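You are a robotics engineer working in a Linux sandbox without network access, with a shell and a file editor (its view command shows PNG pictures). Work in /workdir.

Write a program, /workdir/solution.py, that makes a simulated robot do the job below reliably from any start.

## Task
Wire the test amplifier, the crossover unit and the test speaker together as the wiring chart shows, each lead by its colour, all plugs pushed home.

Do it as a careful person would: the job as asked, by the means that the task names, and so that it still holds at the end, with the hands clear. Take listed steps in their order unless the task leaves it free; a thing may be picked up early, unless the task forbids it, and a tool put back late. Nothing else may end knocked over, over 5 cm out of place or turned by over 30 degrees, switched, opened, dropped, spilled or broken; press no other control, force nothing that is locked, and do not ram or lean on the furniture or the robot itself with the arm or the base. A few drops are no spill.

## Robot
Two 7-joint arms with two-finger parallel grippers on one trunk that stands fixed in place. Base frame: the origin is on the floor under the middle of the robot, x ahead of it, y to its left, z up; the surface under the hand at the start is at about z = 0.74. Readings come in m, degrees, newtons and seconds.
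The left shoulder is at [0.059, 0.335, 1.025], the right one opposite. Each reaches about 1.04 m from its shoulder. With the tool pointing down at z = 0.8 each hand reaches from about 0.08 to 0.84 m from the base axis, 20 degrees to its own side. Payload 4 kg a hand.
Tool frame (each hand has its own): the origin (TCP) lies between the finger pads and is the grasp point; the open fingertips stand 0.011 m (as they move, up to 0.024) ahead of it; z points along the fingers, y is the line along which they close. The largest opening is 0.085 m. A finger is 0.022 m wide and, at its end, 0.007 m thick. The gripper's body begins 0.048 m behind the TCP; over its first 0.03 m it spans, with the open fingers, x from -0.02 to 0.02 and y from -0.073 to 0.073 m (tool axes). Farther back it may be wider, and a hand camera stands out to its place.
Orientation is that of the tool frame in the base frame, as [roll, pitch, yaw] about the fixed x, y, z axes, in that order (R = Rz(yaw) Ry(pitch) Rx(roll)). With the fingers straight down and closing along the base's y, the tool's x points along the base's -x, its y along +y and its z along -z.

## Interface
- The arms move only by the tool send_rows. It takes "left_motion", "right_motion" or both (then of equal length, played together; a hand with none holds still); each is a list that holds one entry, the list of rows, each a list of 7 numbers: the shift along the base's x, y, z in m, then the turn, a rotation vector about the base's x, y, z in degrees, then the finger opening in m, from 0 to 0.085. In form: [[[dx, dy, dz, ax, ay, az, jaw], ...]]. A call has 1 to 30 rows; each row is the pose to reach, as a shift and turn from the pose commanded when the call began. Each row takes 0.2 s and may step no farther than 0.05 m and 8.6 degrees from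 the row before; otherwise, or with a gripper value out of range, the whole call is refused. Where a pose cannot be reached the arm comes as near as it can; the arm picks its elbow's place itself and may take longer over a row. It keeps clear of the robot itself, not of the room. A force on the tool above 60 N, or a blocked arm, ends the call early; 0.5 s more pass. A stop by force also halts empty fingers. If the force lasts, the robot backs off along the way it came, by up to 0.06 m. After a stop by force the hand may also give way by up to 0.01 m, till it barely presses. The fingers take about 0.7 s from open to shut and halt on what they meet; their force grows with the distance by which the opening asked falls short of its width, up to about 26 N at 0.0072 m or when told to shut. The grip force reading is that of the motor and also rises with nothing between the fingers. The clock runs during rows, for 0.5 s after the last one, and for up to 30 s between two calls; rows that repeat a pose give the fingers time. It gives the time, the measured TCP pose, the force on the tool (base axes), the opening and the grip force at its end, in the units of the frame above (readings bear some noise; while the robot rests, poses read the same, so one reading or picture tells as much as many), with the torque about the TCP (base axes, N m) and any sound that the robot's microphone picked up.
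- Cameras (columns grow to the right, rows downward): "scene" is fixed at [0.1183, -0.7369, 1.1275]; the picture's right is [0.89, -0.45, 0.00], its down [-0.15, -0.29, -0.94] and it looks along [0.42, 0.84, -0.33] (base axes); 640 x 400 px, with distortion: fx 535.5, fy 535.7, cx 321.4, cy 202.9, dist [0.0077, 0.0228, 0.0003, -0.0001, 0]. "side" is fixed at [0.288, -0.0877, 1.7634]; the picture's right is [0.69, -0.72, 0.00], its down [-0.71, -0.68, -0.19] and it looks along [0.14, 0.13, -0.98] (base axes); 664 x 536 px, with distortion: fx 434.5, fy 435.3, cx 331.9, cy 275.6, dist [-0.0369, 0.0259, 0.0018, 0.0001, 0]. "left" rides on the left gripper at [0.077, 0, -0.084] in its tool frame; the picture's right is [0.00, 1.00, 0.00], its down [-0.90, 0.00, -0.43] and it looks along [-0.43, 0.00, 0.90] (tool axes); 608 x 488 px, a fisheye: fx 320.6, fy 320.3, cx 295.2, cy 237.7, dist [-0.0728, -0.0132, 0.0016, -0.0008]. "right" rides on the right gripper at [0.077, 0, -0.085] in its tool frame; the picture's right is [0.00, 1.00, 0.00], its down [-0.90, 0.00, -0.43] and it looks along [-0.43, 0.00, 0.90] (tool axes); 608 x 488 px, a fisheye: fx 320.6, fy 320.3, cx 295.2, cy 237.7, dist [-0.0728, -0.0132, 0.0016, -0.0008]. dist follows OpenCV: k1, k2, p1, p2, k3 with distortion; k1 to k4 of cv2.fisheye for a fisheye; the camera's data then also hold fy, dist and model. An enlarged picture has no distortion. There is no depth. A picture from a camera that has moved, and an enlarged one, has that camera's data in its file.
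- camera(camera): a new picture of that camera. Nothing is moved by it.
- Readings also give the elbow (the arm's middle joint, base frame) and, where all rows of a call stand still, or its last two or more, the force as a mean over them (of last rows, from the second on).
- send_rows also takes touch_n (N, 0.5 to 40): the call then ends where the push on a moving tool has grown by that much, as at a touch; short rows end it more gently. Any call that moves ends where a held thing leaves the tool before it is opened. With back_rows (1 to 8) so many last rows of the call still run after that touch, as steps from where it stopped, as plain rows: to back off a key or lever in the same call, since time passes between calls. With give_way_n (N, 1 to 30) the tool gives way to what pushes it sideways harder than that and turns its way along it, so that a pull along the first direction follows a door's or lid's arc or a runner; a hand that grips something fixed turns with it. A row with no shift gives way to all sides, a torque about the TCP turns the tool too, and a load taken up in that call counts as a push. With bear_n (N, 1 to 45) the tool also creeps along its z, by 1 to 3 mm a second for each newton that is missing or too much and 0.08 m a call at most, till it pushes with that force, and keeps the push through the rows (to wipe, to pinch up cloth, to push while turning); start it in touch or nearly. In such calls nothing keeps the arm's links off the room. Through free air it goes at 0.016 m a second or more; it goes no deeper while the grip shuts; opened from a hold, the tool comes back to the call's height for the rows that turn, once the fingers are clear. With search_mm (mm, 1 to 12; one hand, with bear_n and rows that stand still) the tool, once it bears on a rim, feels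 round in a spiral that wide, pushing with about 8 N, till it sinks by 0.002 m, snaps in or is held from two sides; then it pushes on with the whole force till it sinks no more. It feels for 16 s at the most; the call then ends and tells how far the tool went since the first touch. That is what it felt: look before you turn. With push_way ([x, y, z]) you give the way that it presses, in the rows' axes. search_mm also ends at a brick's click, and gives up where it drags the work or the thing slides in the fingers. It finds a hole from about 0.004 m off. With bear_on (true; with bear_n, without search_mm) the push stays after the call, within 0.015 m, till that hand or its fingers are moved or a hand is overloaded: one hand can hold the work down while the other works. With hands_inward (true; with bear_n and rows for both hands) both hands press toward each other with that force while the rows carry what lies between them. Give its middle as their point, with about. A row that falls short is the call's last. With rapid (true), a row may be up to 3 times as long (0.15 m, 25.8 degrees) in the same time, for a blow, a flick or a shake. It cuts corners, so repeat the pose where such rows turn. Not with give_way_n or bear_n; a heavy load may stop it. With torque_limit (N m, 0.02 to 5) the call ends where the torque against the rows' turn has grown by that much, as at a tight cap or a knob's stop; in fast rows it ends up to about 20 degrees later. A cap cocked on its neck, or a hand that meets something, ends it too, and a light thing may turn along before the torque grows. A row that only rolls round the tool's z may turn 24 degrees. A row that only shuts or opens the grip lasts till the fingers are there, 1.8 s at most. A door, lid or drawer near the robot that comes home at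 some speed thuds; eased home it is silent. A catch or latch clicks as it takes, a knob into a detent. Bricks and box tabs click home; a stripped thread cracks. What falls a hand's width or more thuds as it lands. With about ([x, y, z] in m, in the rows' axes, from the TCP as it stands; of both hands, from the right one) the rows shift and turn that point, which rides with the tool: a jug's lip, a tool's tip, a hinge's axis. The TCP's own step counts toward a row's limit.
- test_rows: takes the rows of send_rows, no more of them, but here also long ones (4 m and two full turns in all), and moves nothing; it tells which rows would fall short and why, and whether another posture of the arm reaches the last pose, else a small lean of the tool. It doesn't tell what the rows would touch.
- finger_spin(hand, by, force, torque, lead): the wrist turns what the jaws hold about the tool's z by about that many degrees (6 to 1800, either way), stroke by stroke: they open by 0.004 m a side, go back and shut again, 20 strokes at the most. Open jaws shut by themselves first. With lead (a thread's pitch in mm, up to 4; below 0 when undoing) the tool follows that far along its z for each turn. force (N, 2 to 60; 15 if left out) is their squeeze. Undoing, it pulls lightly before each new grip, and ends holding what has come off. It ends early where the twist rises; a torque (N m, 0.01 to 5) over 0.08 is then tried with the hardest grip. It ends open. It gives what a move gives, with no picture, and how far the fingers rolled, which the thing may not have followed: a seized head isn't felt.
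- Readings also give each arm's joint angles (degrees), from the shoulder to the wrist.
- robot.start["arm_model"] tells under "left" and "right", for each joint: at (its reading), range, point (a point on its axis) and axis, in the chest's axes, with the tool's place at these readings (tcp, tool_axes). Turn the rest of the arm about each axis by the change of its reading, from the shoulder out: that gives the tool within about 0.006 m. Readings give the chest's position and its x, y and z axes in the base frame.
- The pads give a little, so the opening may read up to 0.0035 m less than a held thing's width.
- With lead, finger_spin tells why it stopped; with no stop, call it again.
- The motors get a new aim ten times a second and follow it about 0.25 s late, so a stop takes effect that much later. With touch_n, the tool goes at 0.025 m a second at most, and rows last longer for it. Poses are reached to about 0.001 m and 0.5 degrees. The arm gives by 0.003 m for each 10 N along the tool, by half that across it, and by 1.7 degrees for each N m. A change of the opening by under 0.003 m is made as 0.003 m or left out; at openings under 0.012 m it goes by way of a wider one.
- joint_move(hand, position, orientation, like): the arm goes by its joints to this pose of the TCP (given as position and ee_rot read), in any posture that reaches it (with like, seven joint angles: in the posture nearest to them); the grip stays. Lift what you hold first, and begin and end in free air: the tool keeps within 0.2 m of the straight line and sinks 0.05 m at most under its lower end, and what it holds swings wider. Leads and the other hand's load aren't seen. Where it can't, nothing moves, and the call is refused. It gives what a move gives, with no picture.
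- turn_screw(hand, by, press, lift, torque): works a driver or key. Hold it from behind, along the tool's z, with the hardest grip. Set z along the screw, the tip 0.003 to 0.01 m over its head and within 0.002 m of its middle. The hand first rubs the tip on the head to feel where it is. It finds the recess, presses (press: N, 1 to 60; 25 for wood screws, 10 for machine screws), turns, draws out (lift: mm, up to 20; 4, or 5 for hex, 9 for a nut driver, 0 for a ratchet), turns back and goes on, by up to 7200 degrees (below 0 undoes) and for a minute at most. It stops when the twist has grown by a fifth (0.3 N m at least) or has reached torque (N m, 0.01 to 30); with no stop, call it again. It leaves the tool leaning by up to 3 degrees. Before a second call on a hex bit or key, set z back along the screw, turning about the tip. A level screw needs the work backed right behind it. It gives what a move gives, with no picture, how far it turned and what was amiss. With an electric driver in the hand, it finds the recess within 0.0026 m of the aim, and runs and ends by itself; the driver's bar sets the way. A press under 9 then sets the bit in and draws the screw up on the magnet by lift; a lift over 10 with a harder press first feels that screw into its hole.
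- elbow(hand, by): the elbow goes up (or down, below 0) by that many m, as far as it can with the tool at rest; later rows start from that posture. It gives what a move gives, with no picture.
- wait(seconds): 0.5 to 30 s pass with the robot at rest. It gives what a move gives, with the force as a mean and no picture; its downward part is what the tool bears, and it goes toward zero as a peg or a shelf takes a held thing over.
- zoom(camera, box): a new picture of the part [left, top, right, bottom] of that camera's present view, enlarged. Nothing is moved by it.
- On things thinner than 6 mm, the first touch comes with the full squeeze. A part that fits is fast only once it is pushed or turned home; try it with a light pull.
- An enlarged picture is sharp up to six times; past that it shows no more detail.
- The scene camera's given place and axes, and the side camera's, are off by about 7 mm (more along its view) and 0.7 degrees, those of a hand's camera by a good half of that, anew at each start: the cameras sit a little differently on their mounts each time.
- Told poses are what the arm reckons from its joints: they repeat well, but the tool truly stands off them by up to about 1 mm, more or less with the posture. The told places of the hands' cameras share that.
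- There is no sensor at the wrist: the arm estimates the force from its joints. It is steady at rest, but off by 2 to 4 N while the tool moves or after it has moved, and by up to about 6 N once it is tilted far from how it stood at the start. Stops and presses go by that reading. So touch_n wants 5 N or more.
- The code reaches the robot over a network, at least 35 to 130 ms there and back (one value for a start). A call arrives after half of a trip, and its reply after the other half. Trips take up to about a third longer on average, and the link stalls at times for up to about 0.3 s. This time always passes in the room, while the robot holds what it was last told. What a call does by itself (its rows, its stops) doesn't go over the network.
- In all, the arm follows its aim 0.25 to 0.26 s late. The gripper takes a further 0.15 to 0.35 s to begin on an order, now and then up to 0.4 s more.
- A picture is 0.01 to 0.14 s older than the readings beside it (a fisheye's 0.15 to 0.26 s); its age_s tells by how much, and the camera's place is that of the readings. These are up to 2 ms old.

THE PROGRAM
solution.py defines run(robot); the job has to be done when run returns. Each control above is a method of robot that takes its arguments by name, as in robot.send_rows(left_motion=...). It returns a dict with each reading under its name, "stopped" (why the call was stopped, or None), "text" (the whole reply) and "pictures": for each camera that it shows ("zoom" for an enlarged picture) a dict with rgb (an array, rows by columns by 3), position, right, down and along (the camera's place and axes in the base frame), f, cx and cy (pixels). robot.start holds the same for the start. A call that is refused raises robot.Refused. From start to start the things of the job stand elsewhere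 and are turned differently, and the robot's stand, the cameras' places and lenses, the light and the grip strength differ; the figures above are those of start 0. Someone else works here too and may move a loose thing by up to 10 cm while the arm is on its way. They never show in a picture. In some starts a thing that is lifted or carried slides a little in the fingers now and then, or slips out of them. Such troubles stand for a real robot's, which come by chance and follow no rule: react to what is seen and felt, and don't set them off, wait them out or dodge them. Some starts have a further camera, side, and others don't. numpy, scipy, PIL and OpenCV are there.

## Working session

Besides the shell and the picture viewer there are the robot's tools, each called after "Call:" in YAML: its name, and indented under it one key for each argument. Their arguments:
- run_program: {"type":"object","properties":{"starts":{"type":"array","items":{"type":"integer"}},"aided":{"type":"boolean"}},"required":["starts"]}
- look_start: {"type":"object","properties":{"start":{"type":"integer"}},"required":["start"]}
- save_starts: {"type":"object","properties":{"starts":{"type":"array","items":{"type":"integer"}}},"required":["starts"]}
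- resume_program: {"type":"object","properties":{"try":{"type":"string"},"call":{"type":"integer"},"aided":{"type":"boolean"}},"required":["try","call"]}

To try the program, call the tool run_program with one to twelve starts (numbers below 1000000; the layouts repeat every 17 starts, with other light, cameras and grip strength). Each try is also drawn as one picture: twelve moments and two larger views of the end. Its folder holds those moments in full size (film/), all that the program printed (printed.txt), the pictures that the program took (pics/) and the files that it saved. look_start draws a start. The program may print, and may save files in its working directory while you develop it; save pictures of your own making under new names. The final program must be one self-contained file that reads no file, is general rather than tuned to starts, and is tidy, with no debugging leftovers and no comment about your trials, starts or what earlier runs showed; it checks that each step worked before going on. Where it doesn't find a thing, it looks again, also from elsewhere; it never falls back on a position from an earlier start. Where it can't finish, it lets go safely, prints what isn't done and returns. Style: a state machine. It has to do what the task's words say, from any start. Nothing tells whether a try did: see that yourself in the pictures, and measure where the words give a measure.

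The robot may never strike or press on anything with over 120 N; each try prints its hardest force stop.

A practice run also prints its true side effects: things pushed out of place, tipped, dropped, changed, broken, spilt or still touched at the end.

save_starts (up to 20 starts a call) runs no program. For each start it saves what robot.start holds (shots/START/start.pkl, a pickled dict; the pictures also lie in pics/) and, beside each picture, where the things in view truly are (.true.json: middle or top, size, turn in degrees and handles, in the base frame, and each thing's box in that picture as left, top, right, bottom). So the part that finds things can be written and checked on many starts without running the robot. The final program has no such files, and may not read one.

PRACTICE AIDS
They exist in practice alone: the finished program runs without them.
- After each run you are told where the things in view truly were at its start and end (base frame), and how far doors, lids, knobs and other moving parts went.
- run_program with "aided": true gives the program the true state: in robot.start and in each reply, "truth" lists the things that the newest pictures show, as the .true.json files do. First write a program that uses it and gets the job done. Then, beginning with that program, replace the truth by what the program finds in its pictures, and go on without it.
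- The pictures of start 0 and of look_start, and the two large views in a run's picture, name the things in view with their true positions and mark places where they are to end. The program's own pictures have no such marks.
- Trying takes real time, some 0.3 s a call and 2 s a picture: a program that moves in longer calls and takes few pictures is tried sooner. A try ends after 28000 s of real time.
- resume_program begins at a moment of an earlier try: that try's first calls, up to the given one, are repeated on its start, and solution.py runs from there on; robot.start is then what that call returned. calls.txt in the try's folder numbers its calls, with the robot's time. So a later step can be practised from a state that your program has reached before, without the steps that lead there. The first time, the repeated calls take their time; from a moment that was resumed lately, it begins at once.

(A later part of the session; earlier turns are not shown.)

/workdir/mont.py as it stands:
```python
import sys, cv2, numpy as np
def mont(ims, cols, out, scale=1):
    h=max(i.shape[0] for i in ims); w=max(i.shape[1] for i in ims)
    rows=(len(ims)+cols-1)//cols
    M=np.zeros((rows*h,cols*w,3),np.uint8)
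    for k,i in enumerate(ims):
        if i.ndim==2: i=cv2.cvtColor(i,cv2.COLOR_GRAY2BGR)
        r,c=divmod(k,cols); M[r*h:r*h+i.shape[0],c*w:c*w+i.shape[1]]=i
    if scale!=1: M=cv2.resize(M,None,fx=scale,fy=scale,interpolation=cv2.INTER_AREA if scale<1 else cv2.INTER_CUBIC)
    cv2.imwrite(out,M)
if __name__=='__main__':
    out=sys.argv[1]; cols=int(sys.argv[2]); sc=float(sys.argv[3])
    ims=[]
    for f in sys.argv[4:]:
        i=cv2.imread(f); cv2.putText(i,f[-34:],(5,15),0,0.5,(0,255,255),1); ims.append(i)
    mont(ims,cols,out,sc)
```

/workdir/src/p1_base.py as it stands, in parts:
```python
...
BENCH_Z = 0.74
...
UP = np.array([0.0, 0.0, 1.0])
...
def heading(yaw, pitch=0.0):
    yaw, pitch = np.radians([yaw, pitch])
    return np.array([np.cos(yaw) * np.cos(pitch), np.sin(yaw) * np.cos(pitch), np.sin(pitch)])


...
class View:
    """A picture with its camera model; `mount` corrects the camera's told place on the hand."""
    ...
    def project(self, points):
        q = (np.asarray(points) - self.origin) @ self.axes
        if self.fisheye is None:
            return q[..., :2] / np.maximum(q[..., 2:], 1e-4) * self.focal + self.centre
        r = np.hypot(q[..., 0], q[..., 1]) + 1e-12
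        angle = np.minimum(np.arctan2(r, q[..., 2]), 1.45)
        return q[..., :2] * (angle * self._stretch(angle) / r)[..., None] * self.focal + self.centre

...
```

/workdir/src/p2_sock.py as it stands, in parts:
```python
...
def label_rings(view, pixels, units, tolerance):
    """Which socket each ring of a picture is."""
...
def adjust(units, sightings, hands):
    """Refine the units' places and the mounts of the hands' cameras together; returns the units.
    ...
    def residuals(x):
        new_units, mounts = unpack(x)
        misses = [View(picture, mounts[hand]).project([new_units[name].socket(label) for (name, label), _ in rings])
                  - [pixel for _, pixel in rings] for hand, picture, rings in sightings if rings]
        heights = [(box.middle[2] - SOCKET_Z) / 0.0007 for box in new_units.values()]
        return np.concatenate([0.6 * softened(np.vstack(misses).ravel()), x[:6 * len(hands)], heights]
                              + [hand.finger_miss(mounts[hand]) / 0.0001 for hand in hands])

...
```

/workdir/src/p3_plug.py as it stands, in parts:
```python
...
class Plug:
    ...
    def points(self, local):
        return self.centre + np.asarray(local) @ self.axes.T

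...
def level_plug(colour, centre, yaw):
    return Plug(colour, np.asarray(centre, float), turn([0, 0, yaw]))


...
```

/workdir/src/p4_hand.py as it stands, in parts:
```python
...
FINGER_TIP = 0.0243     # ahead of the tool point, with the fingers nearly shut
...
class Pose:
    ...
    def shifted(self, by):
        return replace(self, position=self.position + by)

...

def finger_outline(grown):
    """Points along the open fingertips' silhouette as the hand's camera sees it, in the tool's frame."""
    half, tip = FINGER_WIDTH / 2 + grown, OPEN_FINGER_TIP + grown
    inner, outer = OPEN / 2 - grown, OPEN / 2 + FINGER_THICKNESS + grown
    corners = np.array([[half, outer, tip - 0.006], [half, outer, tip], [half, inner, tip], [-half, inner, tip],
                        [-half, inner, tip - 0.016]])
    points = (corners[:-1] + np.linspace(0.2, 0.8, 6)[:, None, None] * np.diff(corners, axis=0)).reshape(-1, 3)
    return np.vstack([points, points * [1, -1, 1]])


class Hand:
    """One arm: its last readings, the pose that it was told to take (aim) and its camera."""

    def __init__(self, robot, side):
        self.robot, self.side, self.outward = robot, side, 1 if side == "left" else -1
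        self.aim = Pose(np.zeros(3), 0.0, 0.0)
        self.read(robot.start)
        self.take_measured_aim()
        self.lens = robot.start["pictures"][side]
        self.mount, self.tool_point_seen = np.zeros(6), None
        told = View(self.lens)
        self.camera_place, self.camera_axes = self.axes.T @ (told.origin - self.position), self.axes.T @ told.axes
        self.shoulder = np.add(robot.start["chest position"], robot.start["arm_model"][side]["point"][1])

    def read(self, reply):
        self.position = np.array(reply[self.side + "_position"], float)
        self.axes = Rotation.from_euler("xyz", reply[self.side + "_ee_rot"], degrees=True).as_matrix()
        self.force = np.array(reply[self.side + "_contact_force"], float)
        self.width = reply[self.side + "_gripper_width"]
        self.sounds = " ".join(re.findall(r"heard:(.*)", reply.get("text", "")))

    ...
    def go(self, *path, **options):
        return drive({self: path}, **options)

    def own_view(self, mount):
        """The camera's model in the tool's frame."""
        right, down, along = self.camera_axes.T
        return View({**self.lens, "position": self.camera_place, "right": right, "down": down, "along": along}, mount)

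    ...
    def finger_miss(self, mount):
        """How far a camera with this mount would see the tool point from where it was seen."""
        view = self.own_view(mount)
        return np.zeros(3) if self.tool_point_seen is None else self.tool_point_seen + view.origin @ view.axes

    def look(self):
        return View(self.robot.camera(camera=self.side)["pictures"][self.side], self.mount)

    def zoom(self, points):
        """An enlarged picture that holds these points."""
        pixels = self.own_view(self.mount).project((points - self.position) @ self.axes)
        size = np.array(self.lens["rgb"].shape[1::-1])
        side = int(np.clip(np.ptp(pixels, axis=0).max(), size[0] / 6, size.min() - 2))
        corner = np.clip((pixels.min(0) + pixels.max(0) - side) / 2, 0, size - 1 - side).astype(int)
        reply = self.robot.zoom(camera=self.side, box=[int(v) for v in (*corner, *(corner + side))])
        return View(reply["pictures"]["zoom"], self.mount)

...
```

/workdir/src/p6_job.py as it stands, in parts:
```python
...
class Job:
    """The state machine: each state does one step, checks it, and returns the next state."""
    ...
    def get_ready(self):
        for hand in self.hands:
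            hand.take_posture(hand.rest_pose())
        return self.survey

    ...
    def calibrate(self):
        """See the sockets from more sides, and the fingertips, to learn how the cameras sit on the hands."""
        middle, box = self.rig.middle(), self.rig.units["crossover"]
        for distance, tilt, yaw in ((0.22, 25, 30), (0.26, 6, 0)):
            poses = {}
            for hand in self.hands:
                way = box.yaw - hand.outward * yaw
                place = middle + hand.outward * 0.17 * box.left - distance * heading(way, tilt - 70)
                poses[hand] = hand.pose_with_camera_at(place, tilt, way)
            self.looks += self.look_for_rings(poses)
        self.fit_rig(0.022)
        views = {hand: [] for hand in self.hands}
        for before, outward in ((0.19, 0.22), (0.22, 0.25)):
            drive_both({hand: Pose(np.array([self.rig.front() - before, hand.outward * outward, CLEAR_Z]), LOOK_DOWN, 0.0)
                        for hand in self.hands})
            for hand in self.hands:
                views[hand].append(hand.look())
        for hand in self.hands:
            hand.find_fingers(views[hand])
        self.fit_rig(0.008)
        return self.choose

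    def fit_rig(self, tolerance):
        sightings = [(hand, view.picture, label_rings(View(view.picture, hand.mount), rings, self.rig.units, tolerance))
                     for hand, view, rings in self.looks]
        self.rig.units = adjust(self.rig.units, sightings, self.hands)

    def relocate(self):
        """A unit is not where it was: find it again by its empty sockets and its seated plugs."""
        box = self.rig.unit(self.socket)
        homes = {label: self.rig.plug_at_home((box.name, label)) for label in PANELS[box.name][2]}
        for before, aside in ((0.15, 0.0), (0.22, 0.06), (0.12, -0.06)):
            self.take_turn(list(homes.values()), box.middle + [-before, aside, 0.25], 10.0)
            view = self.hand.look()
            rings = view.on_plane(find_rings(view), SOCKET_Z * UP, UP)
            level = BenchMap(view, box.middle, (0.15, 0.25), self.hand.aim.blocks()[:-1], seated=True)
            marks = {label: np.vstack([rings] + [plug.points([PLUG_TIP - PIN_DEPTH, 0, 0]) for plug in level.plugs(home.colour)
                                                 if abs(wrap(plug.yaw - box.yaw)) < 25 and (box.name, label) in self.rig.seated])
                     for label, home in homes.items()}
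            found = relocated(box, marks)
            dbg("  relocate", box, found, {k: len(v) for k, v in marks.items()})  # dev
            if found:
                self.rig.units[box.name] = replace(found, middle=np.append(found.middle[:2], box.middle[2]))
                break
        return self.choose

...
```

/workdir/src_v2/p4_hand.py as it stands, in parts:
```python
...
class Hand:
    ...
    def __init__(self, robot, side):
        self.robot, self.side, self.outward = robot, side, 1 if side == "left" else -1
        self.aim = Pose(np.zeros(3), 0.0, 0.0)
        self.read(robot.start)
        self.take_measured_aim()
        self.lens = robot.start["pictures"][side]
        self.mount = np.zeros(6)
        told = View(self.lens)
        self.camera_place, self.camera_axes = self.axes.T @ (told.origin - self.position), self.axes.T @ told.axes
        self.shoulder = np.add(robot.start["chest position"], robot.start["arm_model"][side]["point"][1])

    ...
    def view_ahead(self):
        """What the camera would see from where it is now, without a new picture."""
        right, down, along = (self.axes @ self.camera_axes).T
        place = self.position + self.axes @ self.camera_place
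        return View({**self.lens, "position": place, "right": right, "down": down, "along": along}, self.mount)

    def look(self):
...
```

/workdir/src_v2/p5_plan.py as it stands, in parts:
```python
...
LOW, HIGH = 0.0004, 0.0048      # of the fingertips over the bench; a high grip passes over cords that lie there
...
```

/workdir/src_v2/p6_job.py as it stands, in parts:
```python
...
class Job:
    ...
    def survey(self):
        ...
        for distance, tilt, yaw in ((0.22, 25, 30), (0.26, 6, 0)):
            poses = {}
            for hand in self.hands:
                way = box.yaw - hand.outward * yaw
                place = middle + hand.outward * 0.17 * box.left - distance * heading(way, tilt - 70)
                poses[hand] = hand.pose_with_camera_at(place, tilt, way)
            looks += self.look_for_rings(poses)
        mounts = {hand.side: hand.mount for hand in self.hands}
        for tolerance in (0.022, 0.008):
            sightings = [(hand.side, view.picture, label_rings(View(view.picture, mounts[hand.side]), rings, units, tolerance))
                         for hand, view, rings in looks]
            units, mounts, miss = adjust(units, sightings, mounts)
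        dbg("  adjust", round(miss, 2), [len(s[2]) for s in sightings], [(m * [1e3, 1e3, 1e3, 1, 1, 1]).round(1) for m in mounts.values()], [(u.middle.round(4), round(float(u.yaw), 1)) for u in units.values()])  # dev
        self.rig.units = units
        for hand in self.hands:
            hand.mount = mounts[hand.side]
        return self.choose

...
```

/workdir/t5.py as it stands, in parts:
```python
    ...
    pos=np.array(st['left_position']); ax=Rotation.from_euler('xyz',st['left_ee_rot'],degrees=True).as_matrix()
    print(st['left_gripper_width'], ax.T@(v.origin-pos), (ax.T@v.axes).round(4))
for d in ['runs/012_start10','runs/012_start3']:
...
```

```bash
cd /workdir && python3 mont.py view/m.png 2 1.0 runs/010_start11/pics/204_zoom.png runs/010_start11/pics/214_left.png runs/010_start11/pics/215_right.png runs/010_start11/film/$(ls runs/010_start11/film | sed -n 9p); ls runs/010_start11/film
```

```text
00_0s.png
01_23s.png
02_42s.png
03_73s.png
04_103s.png
05_130s.png
06_158s.png
07_200s.png
08_253s.png
09_323s.png
10_377s.png
11_456s.png[ WARN:0@0.005] global loadsave.cpp:275 findDecoder imread_('runs/010_start11/pics/204_zoom.png'): can't open/read file: check file path/integrity
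[ WARN:0@0.005] global loadsave.cpp:275 findDecoder imread_('runs/010_start11/pics/214_left.png'): can't open/read file: check file path/integrity
[ WARN:0@0.005] global loadsave.cpp:275 findDecoder imread_('runs/010_start11/pics/215_right.png'): can't open/read file: check file path/integrity
Traceback (most recent call last):
  File "/workdir/mont.py", line 16, in <module>
    mont(ims,cols,out,sc)
    ~~~~^^^^^^^^^^^^^^^^^
  File "/workdir/mont.py", line 3, in mont
    h=max(i.shape[0] for i in ims); w=max(i.shape[1] for i in ims)
  File "/workdir/mont.py", line 3, in <genexpr>
    h=max(i.shape[0] for i in ims); w=max(i.shape[1] for i in ims)
          ^^^^^^^
AttributeError: 'NoneType' object has no attribute 'shape'
```

View /workdir/view/m.png

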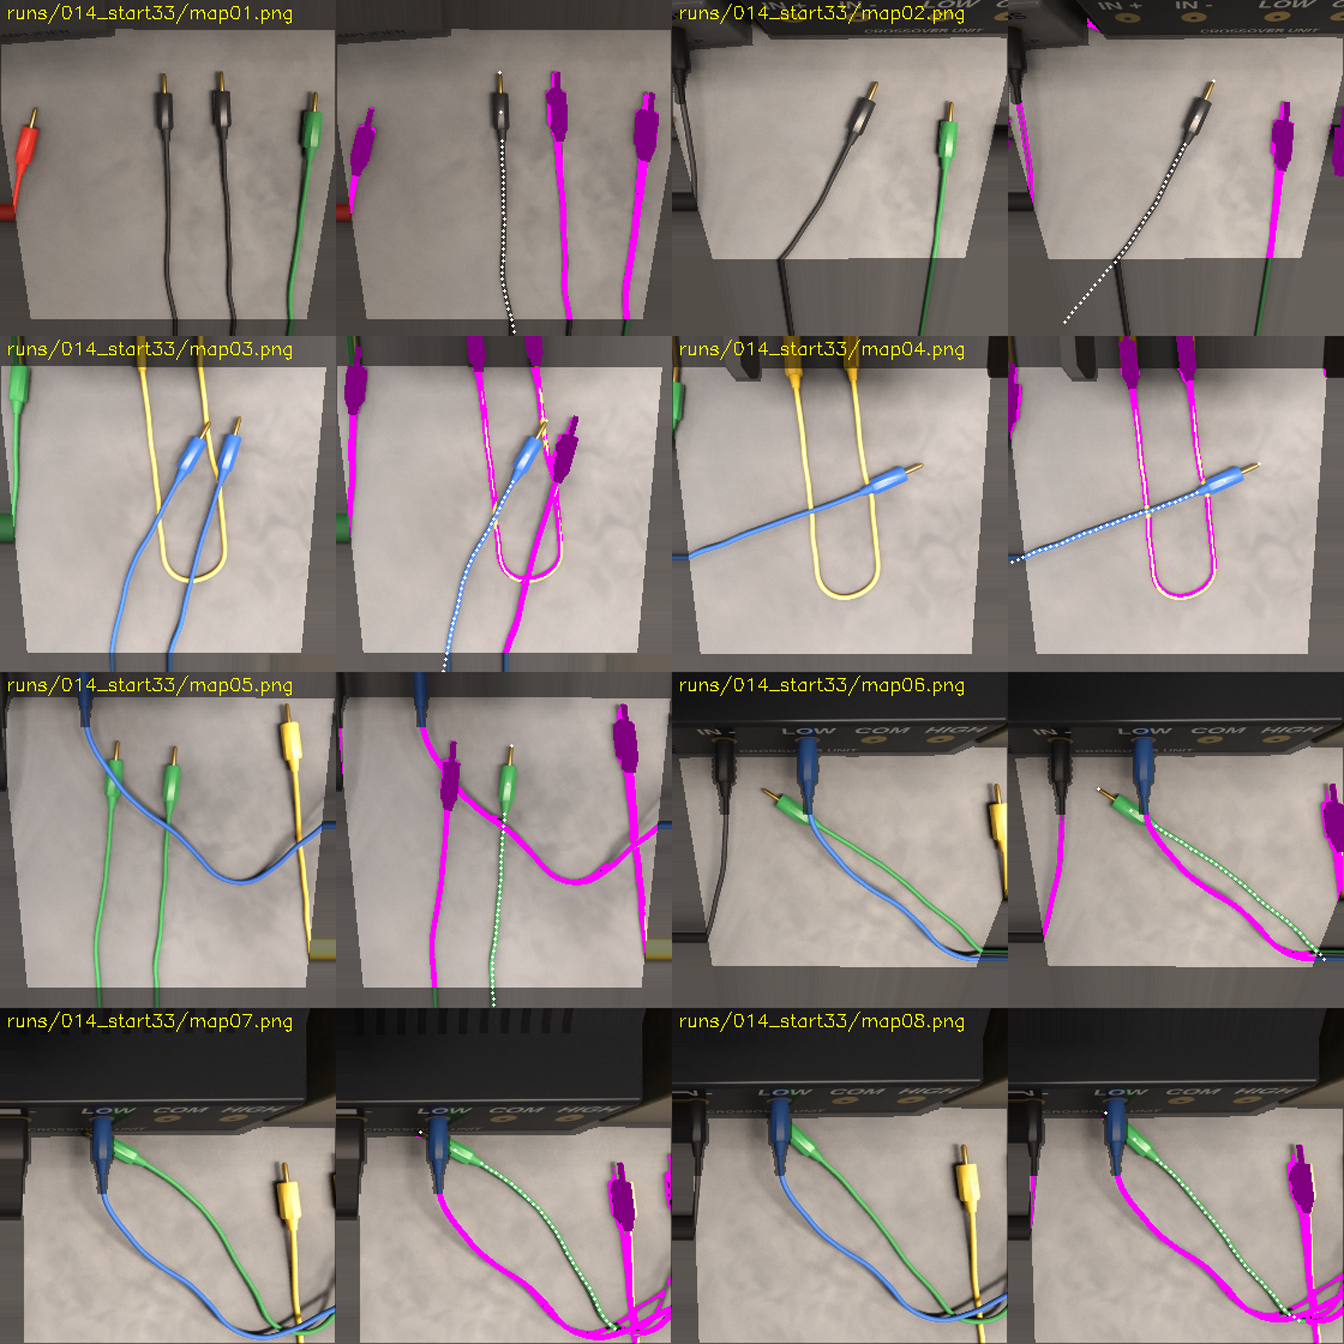

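```bash
cd /workdir && ls runs/010_start11/pics | grep png | awk -F_ '$1>195 && $1<235' | tr '\n' ' '; F=$(ls runs/010_start11/pics/*.png | awk -F'[/_]' '$5>200 && $5<222'); python3 mont.py view/m.png 3 0.8 $F
```

```text
203_left.png 204_right.png 206_zoom.png 208_zoom.png 215_zoom.png 226_left.png 227_right.png 229_zoom.png 
```

View /workdir/view/m.png

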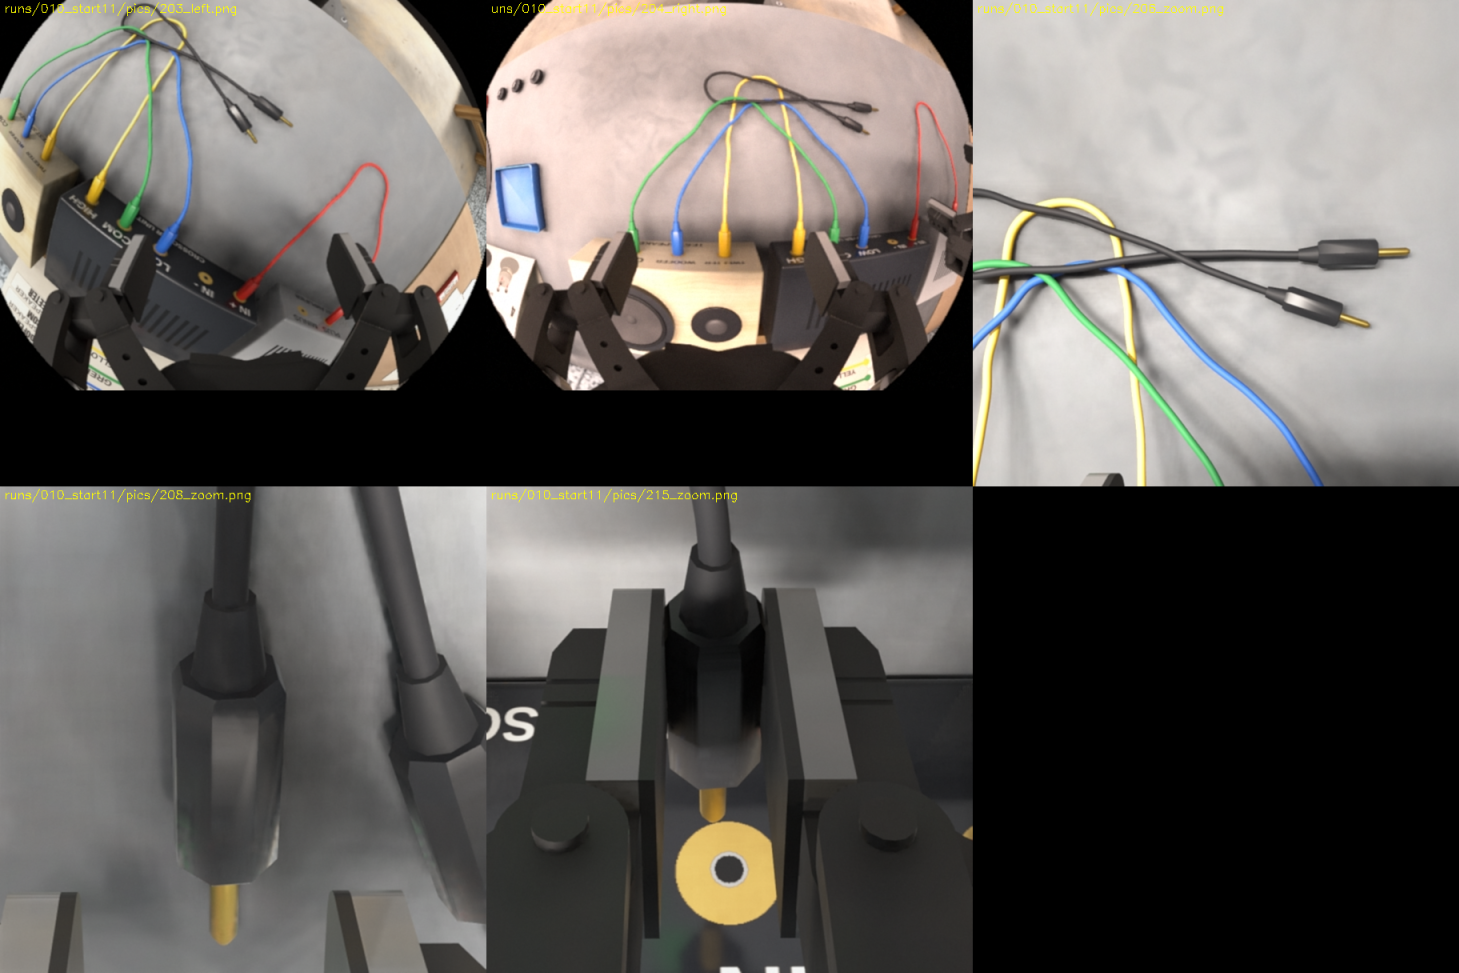

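```bash
cd /workdir && F=$(ls runs/010_start11/pics/*.png | awk -F'[/_]' '$5>240 && $5<276'); echo $F; python3 mont.py view/m.png 4 0.62 $F
```

```text
runs/010_start11/pics/249_left.png runs/010_start11/pics/250_right.png runs/010_start11/pics/253_zoom.png runs/010_start11/pics/255_left.png runs/010_start11/pics/256_right.png runs/010_start11/pics/258_left.png runs/010_start11/pics/259_right.png runs/010_start11/pics/261_zoom.png runs/010_start11/pics/272_left.png runs/010_start11/pics/273_right.png runs/010_start11/pics/275_zoom.png
```

View /workdir/view/m.png

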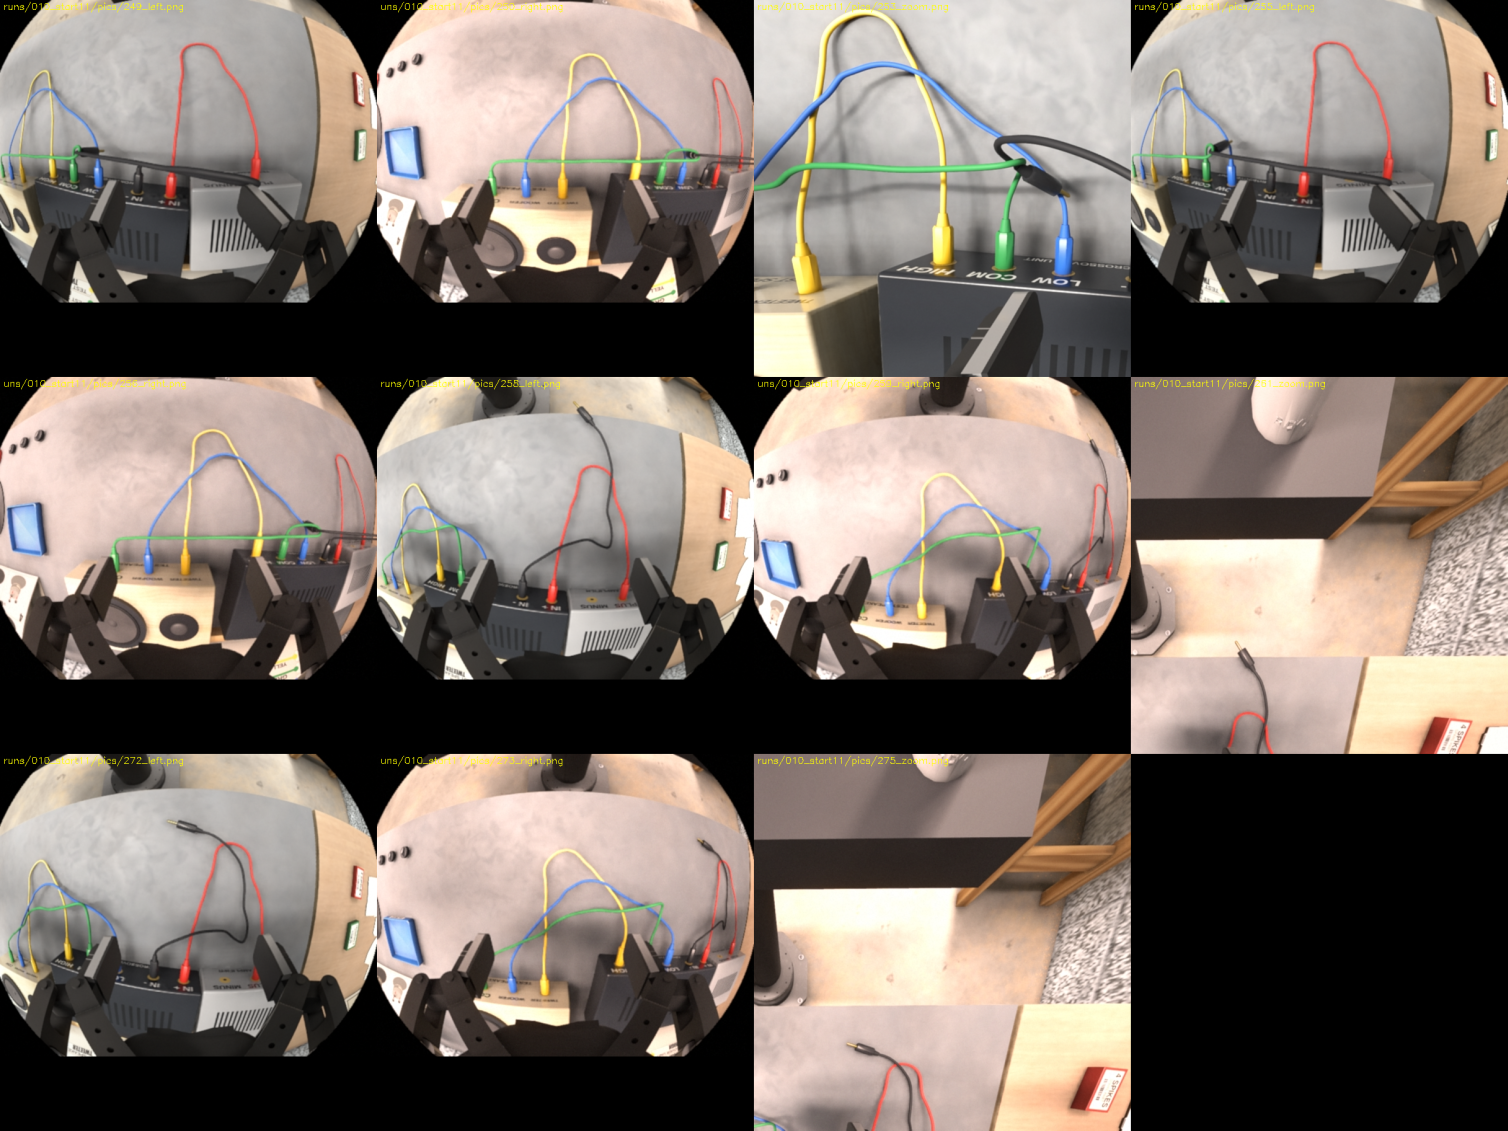

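```bash
cd /workdir && cat build.sh && cat > ex8.py <<'EOF'

def run(robot):
    job=Job(robot); L,R=job.hands
    job.get_ready()
    R.go(Pose(np.array([0.4,-0.5,1.0]),0,0))
    def things(name):
        T=robot.camera(camera='scene')['truth']
        P=[level_plug(name,np.array(t['centre'])-0.00375*heading(t['yaw']+90),t['yaw']+90) for t in T if t['name']==name+' plug']
        return sorted(P,key=lambda p:-p.centre[1])
    p=things('red')[0]
    for k,w in enumerate([0.005,0.0045,0.004,0.0035,0.003,0.002]*4):
        way=-1 if p.centre[0]>0.52 else 1
        at=p.points([-0.06,0,0]); 
        g=Pose(np.append(at[:2],BENCH_Z+FINGER_TIP+LOW),0.0,p.yaw,0.02)
        L.go(g.shifted(0.07*UP),g.shifted(0.01*UP),hold=1); L.go(g,step=0.005)
        r=robot.send_rows(left_motion=[[[0,0,0,0,0,0,w]]]); L.aim=replace(L.aim,opening=w)
        a=(r['left_gripper_width'],r['left_gripper_force'])
        L.go(L.aim.shifted(0.04*way*p.along*[1,1,0]+0.003*UP),step=0.01,hold=1)
        b=L.width
        L.go(L.aim.shifted(-0.003*UP)); L.go(replace(L.aim,opening=0.024)); L.go(L.aim.shifted(0.07*UP),step=0.03,hold=1)
        q=things('red')[0]
        print(w,way,a,b,'moved',((q.centre-p.centre)@p.axes*1e3).round(1),'z',q.centre[2].round(4),round(q.yaw),L.force)
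        p=q
EOF
cat src/p1_base.py src/p2_sock.py src/p3_plug.py src/p4_hand.py src/p5_plan.py src/p6_job.py ex8.py > solution.py
```

```text
#!/bin/bash
cd /workdir; cat src/p[0-9]*.py > sol.py
```

Call:
run_program:
  starts: [0]
  aided: true

```text
start 0: the program ran to its end; ended at 224 s after 196 calls; force stops 0; side effects: none; picture: runs/015_start0/film.png
truly, at the start (base frame, m): black lead middle [0.408, 0.124, 0.743]; black plug middle [0.528, 0.165, 0.747], turned -83.0 degrees; black plug middle [0.535, 0.117, 0.747], turned -83.0 degrees; red lead middle [0.433, 0.249, 0.743]; red plug middle [0.543, 0.313, 0.747], turned -71.0 degrees; red plug middle [0.559, 0.268, 0.747], turned -71.0 degrees; blue lead middle [0.357, -0.217, 0.743]; blue plug middle [0.482, -0.235, 0.747], turned -109.0 degrees; blue plug middle [0.467, -0.28, 0.747], turned -109.0 degrees; green lead middle [0.438, 0.03, 0.743]; green plug middle [0.561, 0.06, 0.747], turned -88.0 degrees; green plug middle [0.563, 0.012, 0.747], turned -88.0 degrees; yellow lead middle [0.329, -0.056, 0.743]; yellow plug middle [0.455, -0.045, 0.747], turned -96.0 degrees; yellow plug middle [0.45, -0.093, 0.747], turned -96.0 degrees; test speaker middle [0.685, -0.25, 0.786], turned -90.0 degrees
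truly, at the end (base frame, m): black lead middle [0.408, 0.124, 0.743]; black plug middle [0.528, 0.165, 0.747], turned -83.0 degrees; black plug middle [0.535, 0.117, 0.747], turned -83.0 degrees; red lead middle [0.414, 0.265, 0.743]; red plug middle [0.535, 0.32, 0.747], turned -77.0 degrees; red plug middle [0.535, 0.263, 0.747], turned -74.0 degrees; blue lead middle [0.357, -0.217, 0.743]; blue plug middle [0.482, -0.235, 0.747], turned -109.0 degrees; blue plug middle [0.467, -0.28, 0.747], turned -109.0 degrees; green lead middle [0.438, 0.03, 0.743]; green plug middle [0.561, 0.06, 0.747], turned -88.0 degrees; green plug middle [0.563, 0.012, 0.747], turned -88.0 degrees; yellow lead middle [0.329, -0.056, 0.743]; yellow plug middle [0.455, -0.045, 0.747], turned -96.0 degrees; yellow plug middle [0.45, -0.093, 0.747], turned -96.0 degrees; test amplifier middle [0.685, 0.245, 0.777], turned -90.0 degrees
0.005 -1 (0.0056, 0.1) 0.0056 moved [-0.9  0.3  0. ] z 0.747 20 [-0.2 -0.9  1.1]
0.0045 -1 (0.0048, 0.1) 0.0048 moved [-6.3  0.4  0. ] z 0.747 17 [-0.4 -0.6 -0.9]
0.004 -1 (0.004, 0.0) 0.004 moved [-1.   0.4  0. ] z 0.747 16 [-1.7 -1.2  0.4]
0.0035 -1 (0.0043, 0.0) 0.0043 moved [0.  0.1 0. ] z 0.747 15 [-0.6 -0.8 -0.4]
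0.003 -1 (0.0036, 2.7) 0.0036 moved [-35.1   4.2   0. ] z 0.747 16 [-0.4 -0.1  1. ]
0.002 1 (0.0036, 5.0) 0.0036 moved [39.6  0.2  0. ] z 0.747 15 [-0.3 -1.8 -1.8]
0.005 -1 (0.0056, 0.1) 0.0056 moved [-3.9  1.   0. ] z 0.747 15 [-1.3 -2.  -1.1]
0.0045 -1 (0.0053, 0.1) 0.0053 moved [-1.   0.3  0. ] z 0.747 14 [-1.5 -1.6 -0.3]
0.004 -1 (0.0043, 0.1) 0.0043 moved [-13.1   1.2   0. ] z 0.747 14 [-2.  -0.9 -0.9]
0.0035 1 (0.0036, 1.6) 0.0036 moved [39.  -0.4  0. ] z 0.747 13 [-2.  -2.8  0.2]
0.003 -1 (0.004, 0.7) 0.004 moved [-39.1  -0.2   0. ] z 0.747 12 [-0.9 -1.6 -0.1]
0.002 1 (0.0036, 4.8) 0.0036 moved [40.8 -0.4  0. ] z 0.747 11 [-1.1 -0.8  0.7]
0.005 -1 (0.0056, 0.1) 0.0056 moved [-6.3 -0.9  0. ] z 0.747 12 [ 1.1  0.6 -1.2]
0.0045 -1 (0.0048, 0.0) 0.0053 moved [-16.7  -1.6   0. ] z 0.747 12 [-0.7 -2.4 -0.1]
0.004 -1 (0.004, 0.1) 0.004 moved [-16.3   0.4   0. ] z 0.747 12 [-1.8 -2.9  0. ]
0.0035 1 (0.0043, 0.0) 0.0036 moved [16.7  1.5  0. ] z 0.747 13 [-0.4  0.2 -0.8]
0.003 -1 (0.0032, 25.9) 0.0032 moved [-39.8   1.    0. ] z 0.747 12 [-1.9 -2.  -0.4]
0.002 1 (0.0036, 6.2) 0.0036 moved [39.8 -0.2  0. ] z 0.747 11 [-0.6 -1.   0.3]
0.005 -1 (0.0056, 0.2) 0.0053 moved [-3.9  0.7  0. ] z 0.747 12 [-1.7 -0.8  0.5]
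0.0045 -1 (0.0053, 0.1) 0.0053 moved [-1.   0.1  0. ] z 0.747 13 [-1.4 -1.3  2.1]
0.004 -1 (0.004, 0.0) 0.0043 moved [-13.1   0.9   0. ] z 0.747 14 [-2.2 -3.5  0.4]
0.0035 1 (0.0043, 0.2) 0.0036 moved [15.5  0.3  0. ] z 0.747 14 [ 1.3 -2.1 -1.5]
0.003 -1 (0.0036, 4.1) 0.0036 moved [-40.    0.8   0. ] z 0.747 13 [ 0.1 -0.4 -0.5]
0.002 1 (0.0036, 5.1) 0.0036 moved [40. -0.  0.] z 0.747 13 [ 0.4 -1.8 -0.4]
```

```bash
cd /workdir && grep -v "^   go\|  move\|touching\|miss\|depth\|hole\|held\|STATE\|verify\|adjust\|fingers [lr]" runs/014_start17/log.txt | sed 's/Pose(position=array//g; s/opening=0.085)//' | cut -c1-190 | head -90 | awk 'NR>12'; python3 mont.py view/m.png 2 1.2 runs/014_start17/map0[15679].png runs/014_start17/map1[246].png
```

```text
  hover [0.6 1.1 0. ] -0.2 1.0 -6 1.0
  final True 19.06 [19.06 -0.6  -0.46] [21.49  0.82  0.73]
  order ('blue', 'green', 'black', 'red') 0.083
  top right [ 0.4791 -0.234   0.7456] -19.3 -1.3 1.0
  map 3
  hold Hold(offset=-0.002, opening=0.03, aside=0.0, floor=0.0004) 0.0
  hover [-1.7 -0.2 -0.2] 0.2 -0.5 0 0.9
  hover [ 0.1 -0.2 -2.7] 0.2 1.0 0 1.0
  final True 18.54 [18.54 -0.11 -0.92] [17.11 -0.77 -1.7 ]
  order ('green', 'black', 'red') 0.001
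  top right [ 0.4538 -0.2569  0.7458] -60.8 -1.3 1.0
  map 4
  hold Hold(offset=-0.002, opening=0.03, aside=0.0, floor=0.0004) 0.0
  hover [-1.5 -0.2 -0.1] 0.2 -0.5 0 0.9
  hover [ 1.2 -0.1 -3.7] 0.1 1.3 10 0.96
  final True 17.16 [17.16  0.18 -0.02] [16.54 -0.17 -0.36]
  order ('green', 'black', 'red') 0.001
  top right [0.5601 0.0128 0.7465] 2.7 -0.6 0.67
  crossings 11 -0.01 -0.003
  map 5
  tow 2.15 0.016 ([0.57608356, 0.01358729, 0.7691    ]), tilt=0.0, yaw=2.672779803616862, opening=0.03) ([0.51193574, 0.02687988, 0.7691    ]), tilt=0.0, yaw=26.672779803616862, 
  SETBACK the plug has to be drawn into the open
  order ('green', 'black', 'red') 0.001
  top left [0.5322 0.1178 0.7463] 7.3 -0.6 0.96
  map 6
  hold Hold(offset=-0.002, opening=0.03, aside=0.0, floor=0.0004) 0.0
  hover [ 1.  -0.1 -0. ] -0.1 0.3 -4 0.87
  hover [ 1.6 -0.1 -0.8] -0.1 1.0 -3 0.89
  final True 18.52 [18.52  0.18 -1.26] [20.9   0.88 -0.09]
  order ('green', 'red') 0.0
  top left [0.5326 0.1729 0.7459] 31.3 -0.6 0.96
  map 7
  hold Hold(offset=-0.002, opening=0.03, aside=0.0, floor=0.0004) 0.0
  hover [0.4 0.7 0.1] -0.2 0.7 -5 0.85
  hover [ 0.5  0.7 -0.1] -0.2 1.0 -5 0.85
  final True 18.37 [18.37 -0.1  -0.9 ] [19.8   0.22 -0.18]
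  order ('green', 'red') 0.0
  top left [0.5564 0.2679 0.7466] 19.3 -1.6 0.97
  map 8
  hold Hold(offset=-0.002, opening=0.03, aside=0.0, floor=0.0004) 0.0
  hover [0.7 0.6 0. ] -0.3 0.4 -6 0.98
  hover [ 0.9  0.7 -0.3] -0.3 0.8 -6 0.98
  final True 17.91 [17.91  0.11 -0.34] [19.66  0.96  0.52]
  order ('green',) 0
  top left [0.5365 0.3104 0.7467] 40.4 -0.8 0.96
  map 9
  hold Hold(offset=-0.002, opening=0.03, aside=0.0, floor=0.0004) 0.0
  hover [1.3 0.9 0.1] -0.4 0.7 -7 0.99
  hover [1.2 0.9 0.2] -0.4 0.9 -7 0.99
  final True 18.16 [18.16  0.04 -0.31] [19.19  0.21  0.2 ]
  order ('green',) 0
  top right [0.5595 0.0091 0.7466] 1.0 0.2 0.66
  crossings 64 -0.017 -0.002
  map 10
  tow 0.81 0.016 ([0.57546477, 0.00935339, 0.7647    ]), tilt=0.0, yaw=1.0192434214570198, opening=0.03) ([0.51172722, 0.02449148, 0.7647    ]), tilt=0.0, yaw=25.01924342145702, 
  SETBACK the plug has to be drawn into the open
  order ('green',) 0
  top right [0.5581 0.0105 0.7466] 2.2 -0.4 0.58
  crossings 57 -0.015 -0.0
  map 11
  tow 8.14 -0.075 ([0.4823229 , 0.00607735, 0.7647    ]), tilt=0.0, yaw=5.233106675874581, opening=0.03) ([0.4425958 , 0.07706428, 0.7647    ]), tilt=0.0, yaw=53.23310667587458, 
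  SETBACK the plug has to be drawn into the open
  order ('green',) 0
  top right [0.5198 0.1084 0.7456] 8.0 -0.6 0.99
  map 12
  tow 5.43 -0.025 ([0.49502111, 0.10489468, 0.7691    ]), tilt=0.0, yaw=7.960945519435086, opening=0.02) ([0.45776876, 0.05813974, 0.7691    ]), tilt=0.0, yaw=-28.039054480564914, 
  SETBACK the plug has to be drawn into the open
  order ('green',) 0
  top right [0.517  0.0929 0.7457] 14.4 -1.0 1.0
  map 13
  tow 8.41 -0.025 ([0.49277348, 0.08667765, 0.7691    ]), tilt=0.0, yaw=44.426874913457766, opening=0.02) ([0.46495204, 0.05012179, 0.7691    ]), tilt=0.0, yaw=20.426874913457766, 
  SETBACK the plug has to be drawn into the open
  order ('green',) 0
  top right [0.5193 0.1094 0.7455] 9.6 -0.5 1.0
  map 14
  tow 8.94 -0.018 ([0.50153511, 0.10637718, 0.7691    ]), tilt=0.0, yaw=9.595833100783068, opening=0.02) ([0.45778968, 0.04622314, 0.7691    ]), tilt=0.0, yaw=-38.40416689921693, 
  SETBACK the plug has to be drawn into the open
  order ('green',) 0
```

View /workdir/view/m.png

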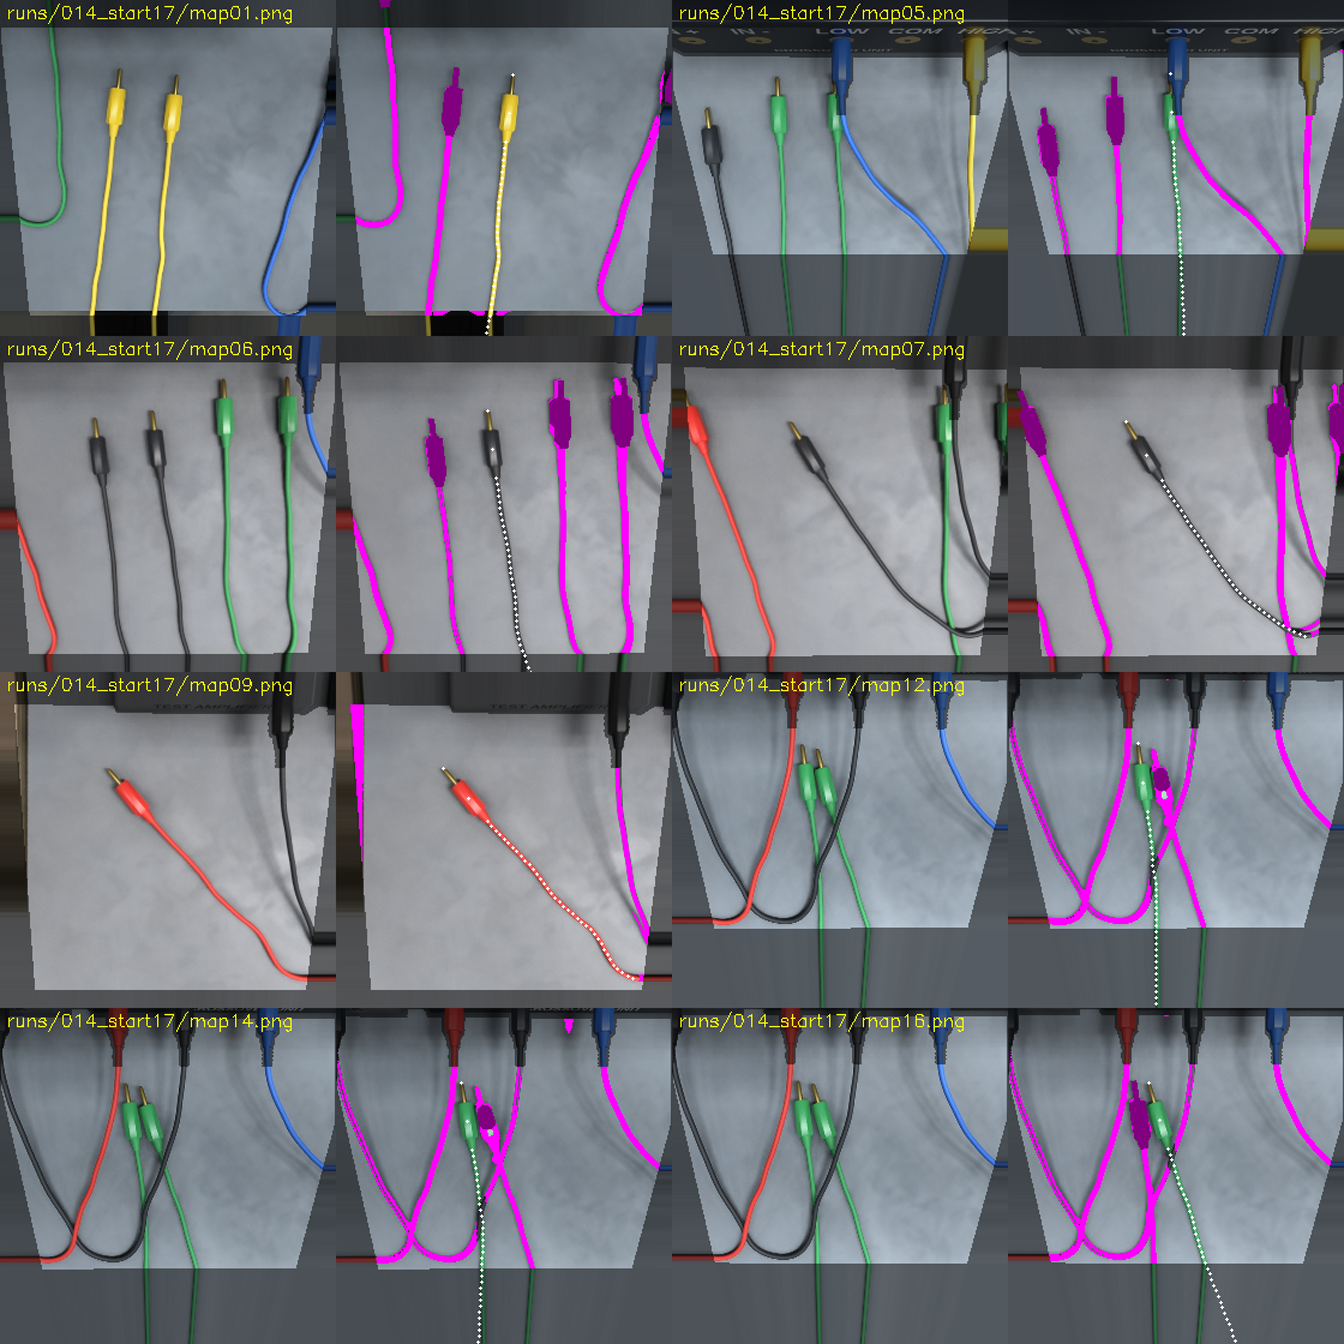

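```bash
cd /workdir && rm -rf src_v3 && cp -r src src_v3 && python3 - <<'EOF'
import re
def sub(path, old, new, count=1):
    s=open(path).read()
    assert s.count(old)>=1, (path, old[:60])
    open(path,'w').write(s.replace(old,new,count))
def cut(path, start, end):
    s=open(path).read(); i=s.index(start); j=s.index(end,i)
    open(path,'w').write(s[:i]+s[j:])
# finger anchor out
cut('src/p4_hand.py','def finger_outline','class Hand:')
cut('src/p4_hand.py','    def own_view(self, mount):','    def look(self):')
sub('src/p4_hand.py','        self.mount, self.tool_point_seen = np.zeros(6), None\n','        self.mount = np.zeros(6)\n')
sub('src/p4_hand.py','''        pixels = self.own_view(self.mount).project((points - self.position) @ self.axes)
''','''        right, down, along = (self.axes @ self.camera_axes).T
        now = {"position": self.position + self.axes @ self.camera_place, "right": right, "down": down, "along": along}
        pixels = View({**self.lens, **now}, self.mount).project(points)
''')
sub('src/p2_sock.py','''x[:6 * len(hands)], heights]
                              + [hand.finger_miss(mounts[hand]) / 0.0001 for hand in hands])''','''x[:6 * len(hands)], heights])''')
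sub('src/p6_job.py','See the sockets from more sides, and the fingertips, to learn','See the sockets from more sides, to learn')
cut('src/p6_job.py','        self.fit_rig(0.022)','    def relocate(self):')
sub('src/p6_job.py','    def relocate(self):','''        for tolerance in (0.022, 0.008):
            sightings = [(hand, view.picture, label_rings(View(view.picture, hand.mount), rings, self.rig.units, tolerance))
                         for hand, view, rings in self.looks]
            self.rig.units = adjust(self.rig.units, sightings, self.hands)
        return self.choose

    def relocate(self):''')
EOF
grep -n "hand_clearance" src/*.py | cut -c1-170; grep -h "verify" runs/014_start*/log.txt | grep -v STATE | awk '{print $2,$3,$4,$5,$6}' | awk '$4<0.75' | sort | head -40
```

```text
src/p5_plan.py:57:    def hand_clearance(self, pose):
src/p5_plan.py:216:            if cost < 9 and self.rig.hand_clearance(hold.pose(plug, hand)) > 0.002:
src/p5_plan.py:246:            path = self.rig.hand_clearance(start) > 0.002 and self.tow_path(hand, start, ahead, s, pinch)
src/p5_plan.py:268:                     if min(map(rig.hand_clearance, path)) > 0.002), None)
src/p6_job.py:291:            if self.rig.hand_clearance(eased) > 0.002:
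src/p6_job.py:304:        if self.around.pin_covered() and self.rig.hand_clearance(slid_out) > 0.002:
('crossover', 'HIGH') -0.6 0.23 0.0
('crossover', 'HIGH') -0.6 0.73 0.0
('crossover', 'HIGH') -1.0 0.58 -0.01
('crossover', 'HIGH') -1.3 0.58 -0.0
('crossover', 'HIGH') -1.5 0.71 -0.0
('crossover', 'HIGH') -1.6 0.43 0.0
('crossover', 'HIGH') -1.7 0.4 0.05
('crossover', 'HIGH') -2.0 0.54 0.17
('crossover', 'HIGH') -2.0 0.61 0.2
('crossover', 'HIGH') -2.4 0.69 0.04
('crossover', 'HIGH') 0.1 0.59 0.0
('crossover', 'HIGH') 3.1 0.45 0.01
('crossover', 'IN+') -0.1 0.66 0.0
('crossover', 'IN+') -0.1 0.66 0.01
('crossover', 'IN+') -1.0 0.65 0.0
('crossover', 'IN+') -1.2 0.69 0.04
('crossover', 'IN+') -1.4 0.68 0.01
('crossover', 'IN+') -1.6 0.64 0.0
('crossover', 'IN+') -1.7 0.64 0.0
('crossover', 'IN+') -2.3 0.65 0.18
('crossover', 'IN+') -3.4 0.59 0.13
('speaker', 'TWEETER') -0.8 0.74 0.02
```

```bash
cd /workdir && ls runs/014_start18/pics/*zoom.png | tail -7; F=$(ls runs/014_start18/pics/*zoom.png | tail -6 | head -3); G=$(ls runs/014_start23/pics/*zoom.png | tail -6 | head -3); python3 mont.py view/m.png 3 0.85 $F $G
```

```text
runs/014_start18/pics/259_zoom.png
runs/014_start18/pics/261_zoom.png
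runs/014_start18/pics/274_zoom.png
runs/014_start18/pics/278_zoom.png
runs/014_start18/pics/289_zoom.png
runs/014_start18/pics/291_zoom.png
runs/014_start18/pics/293_zoom.png
```

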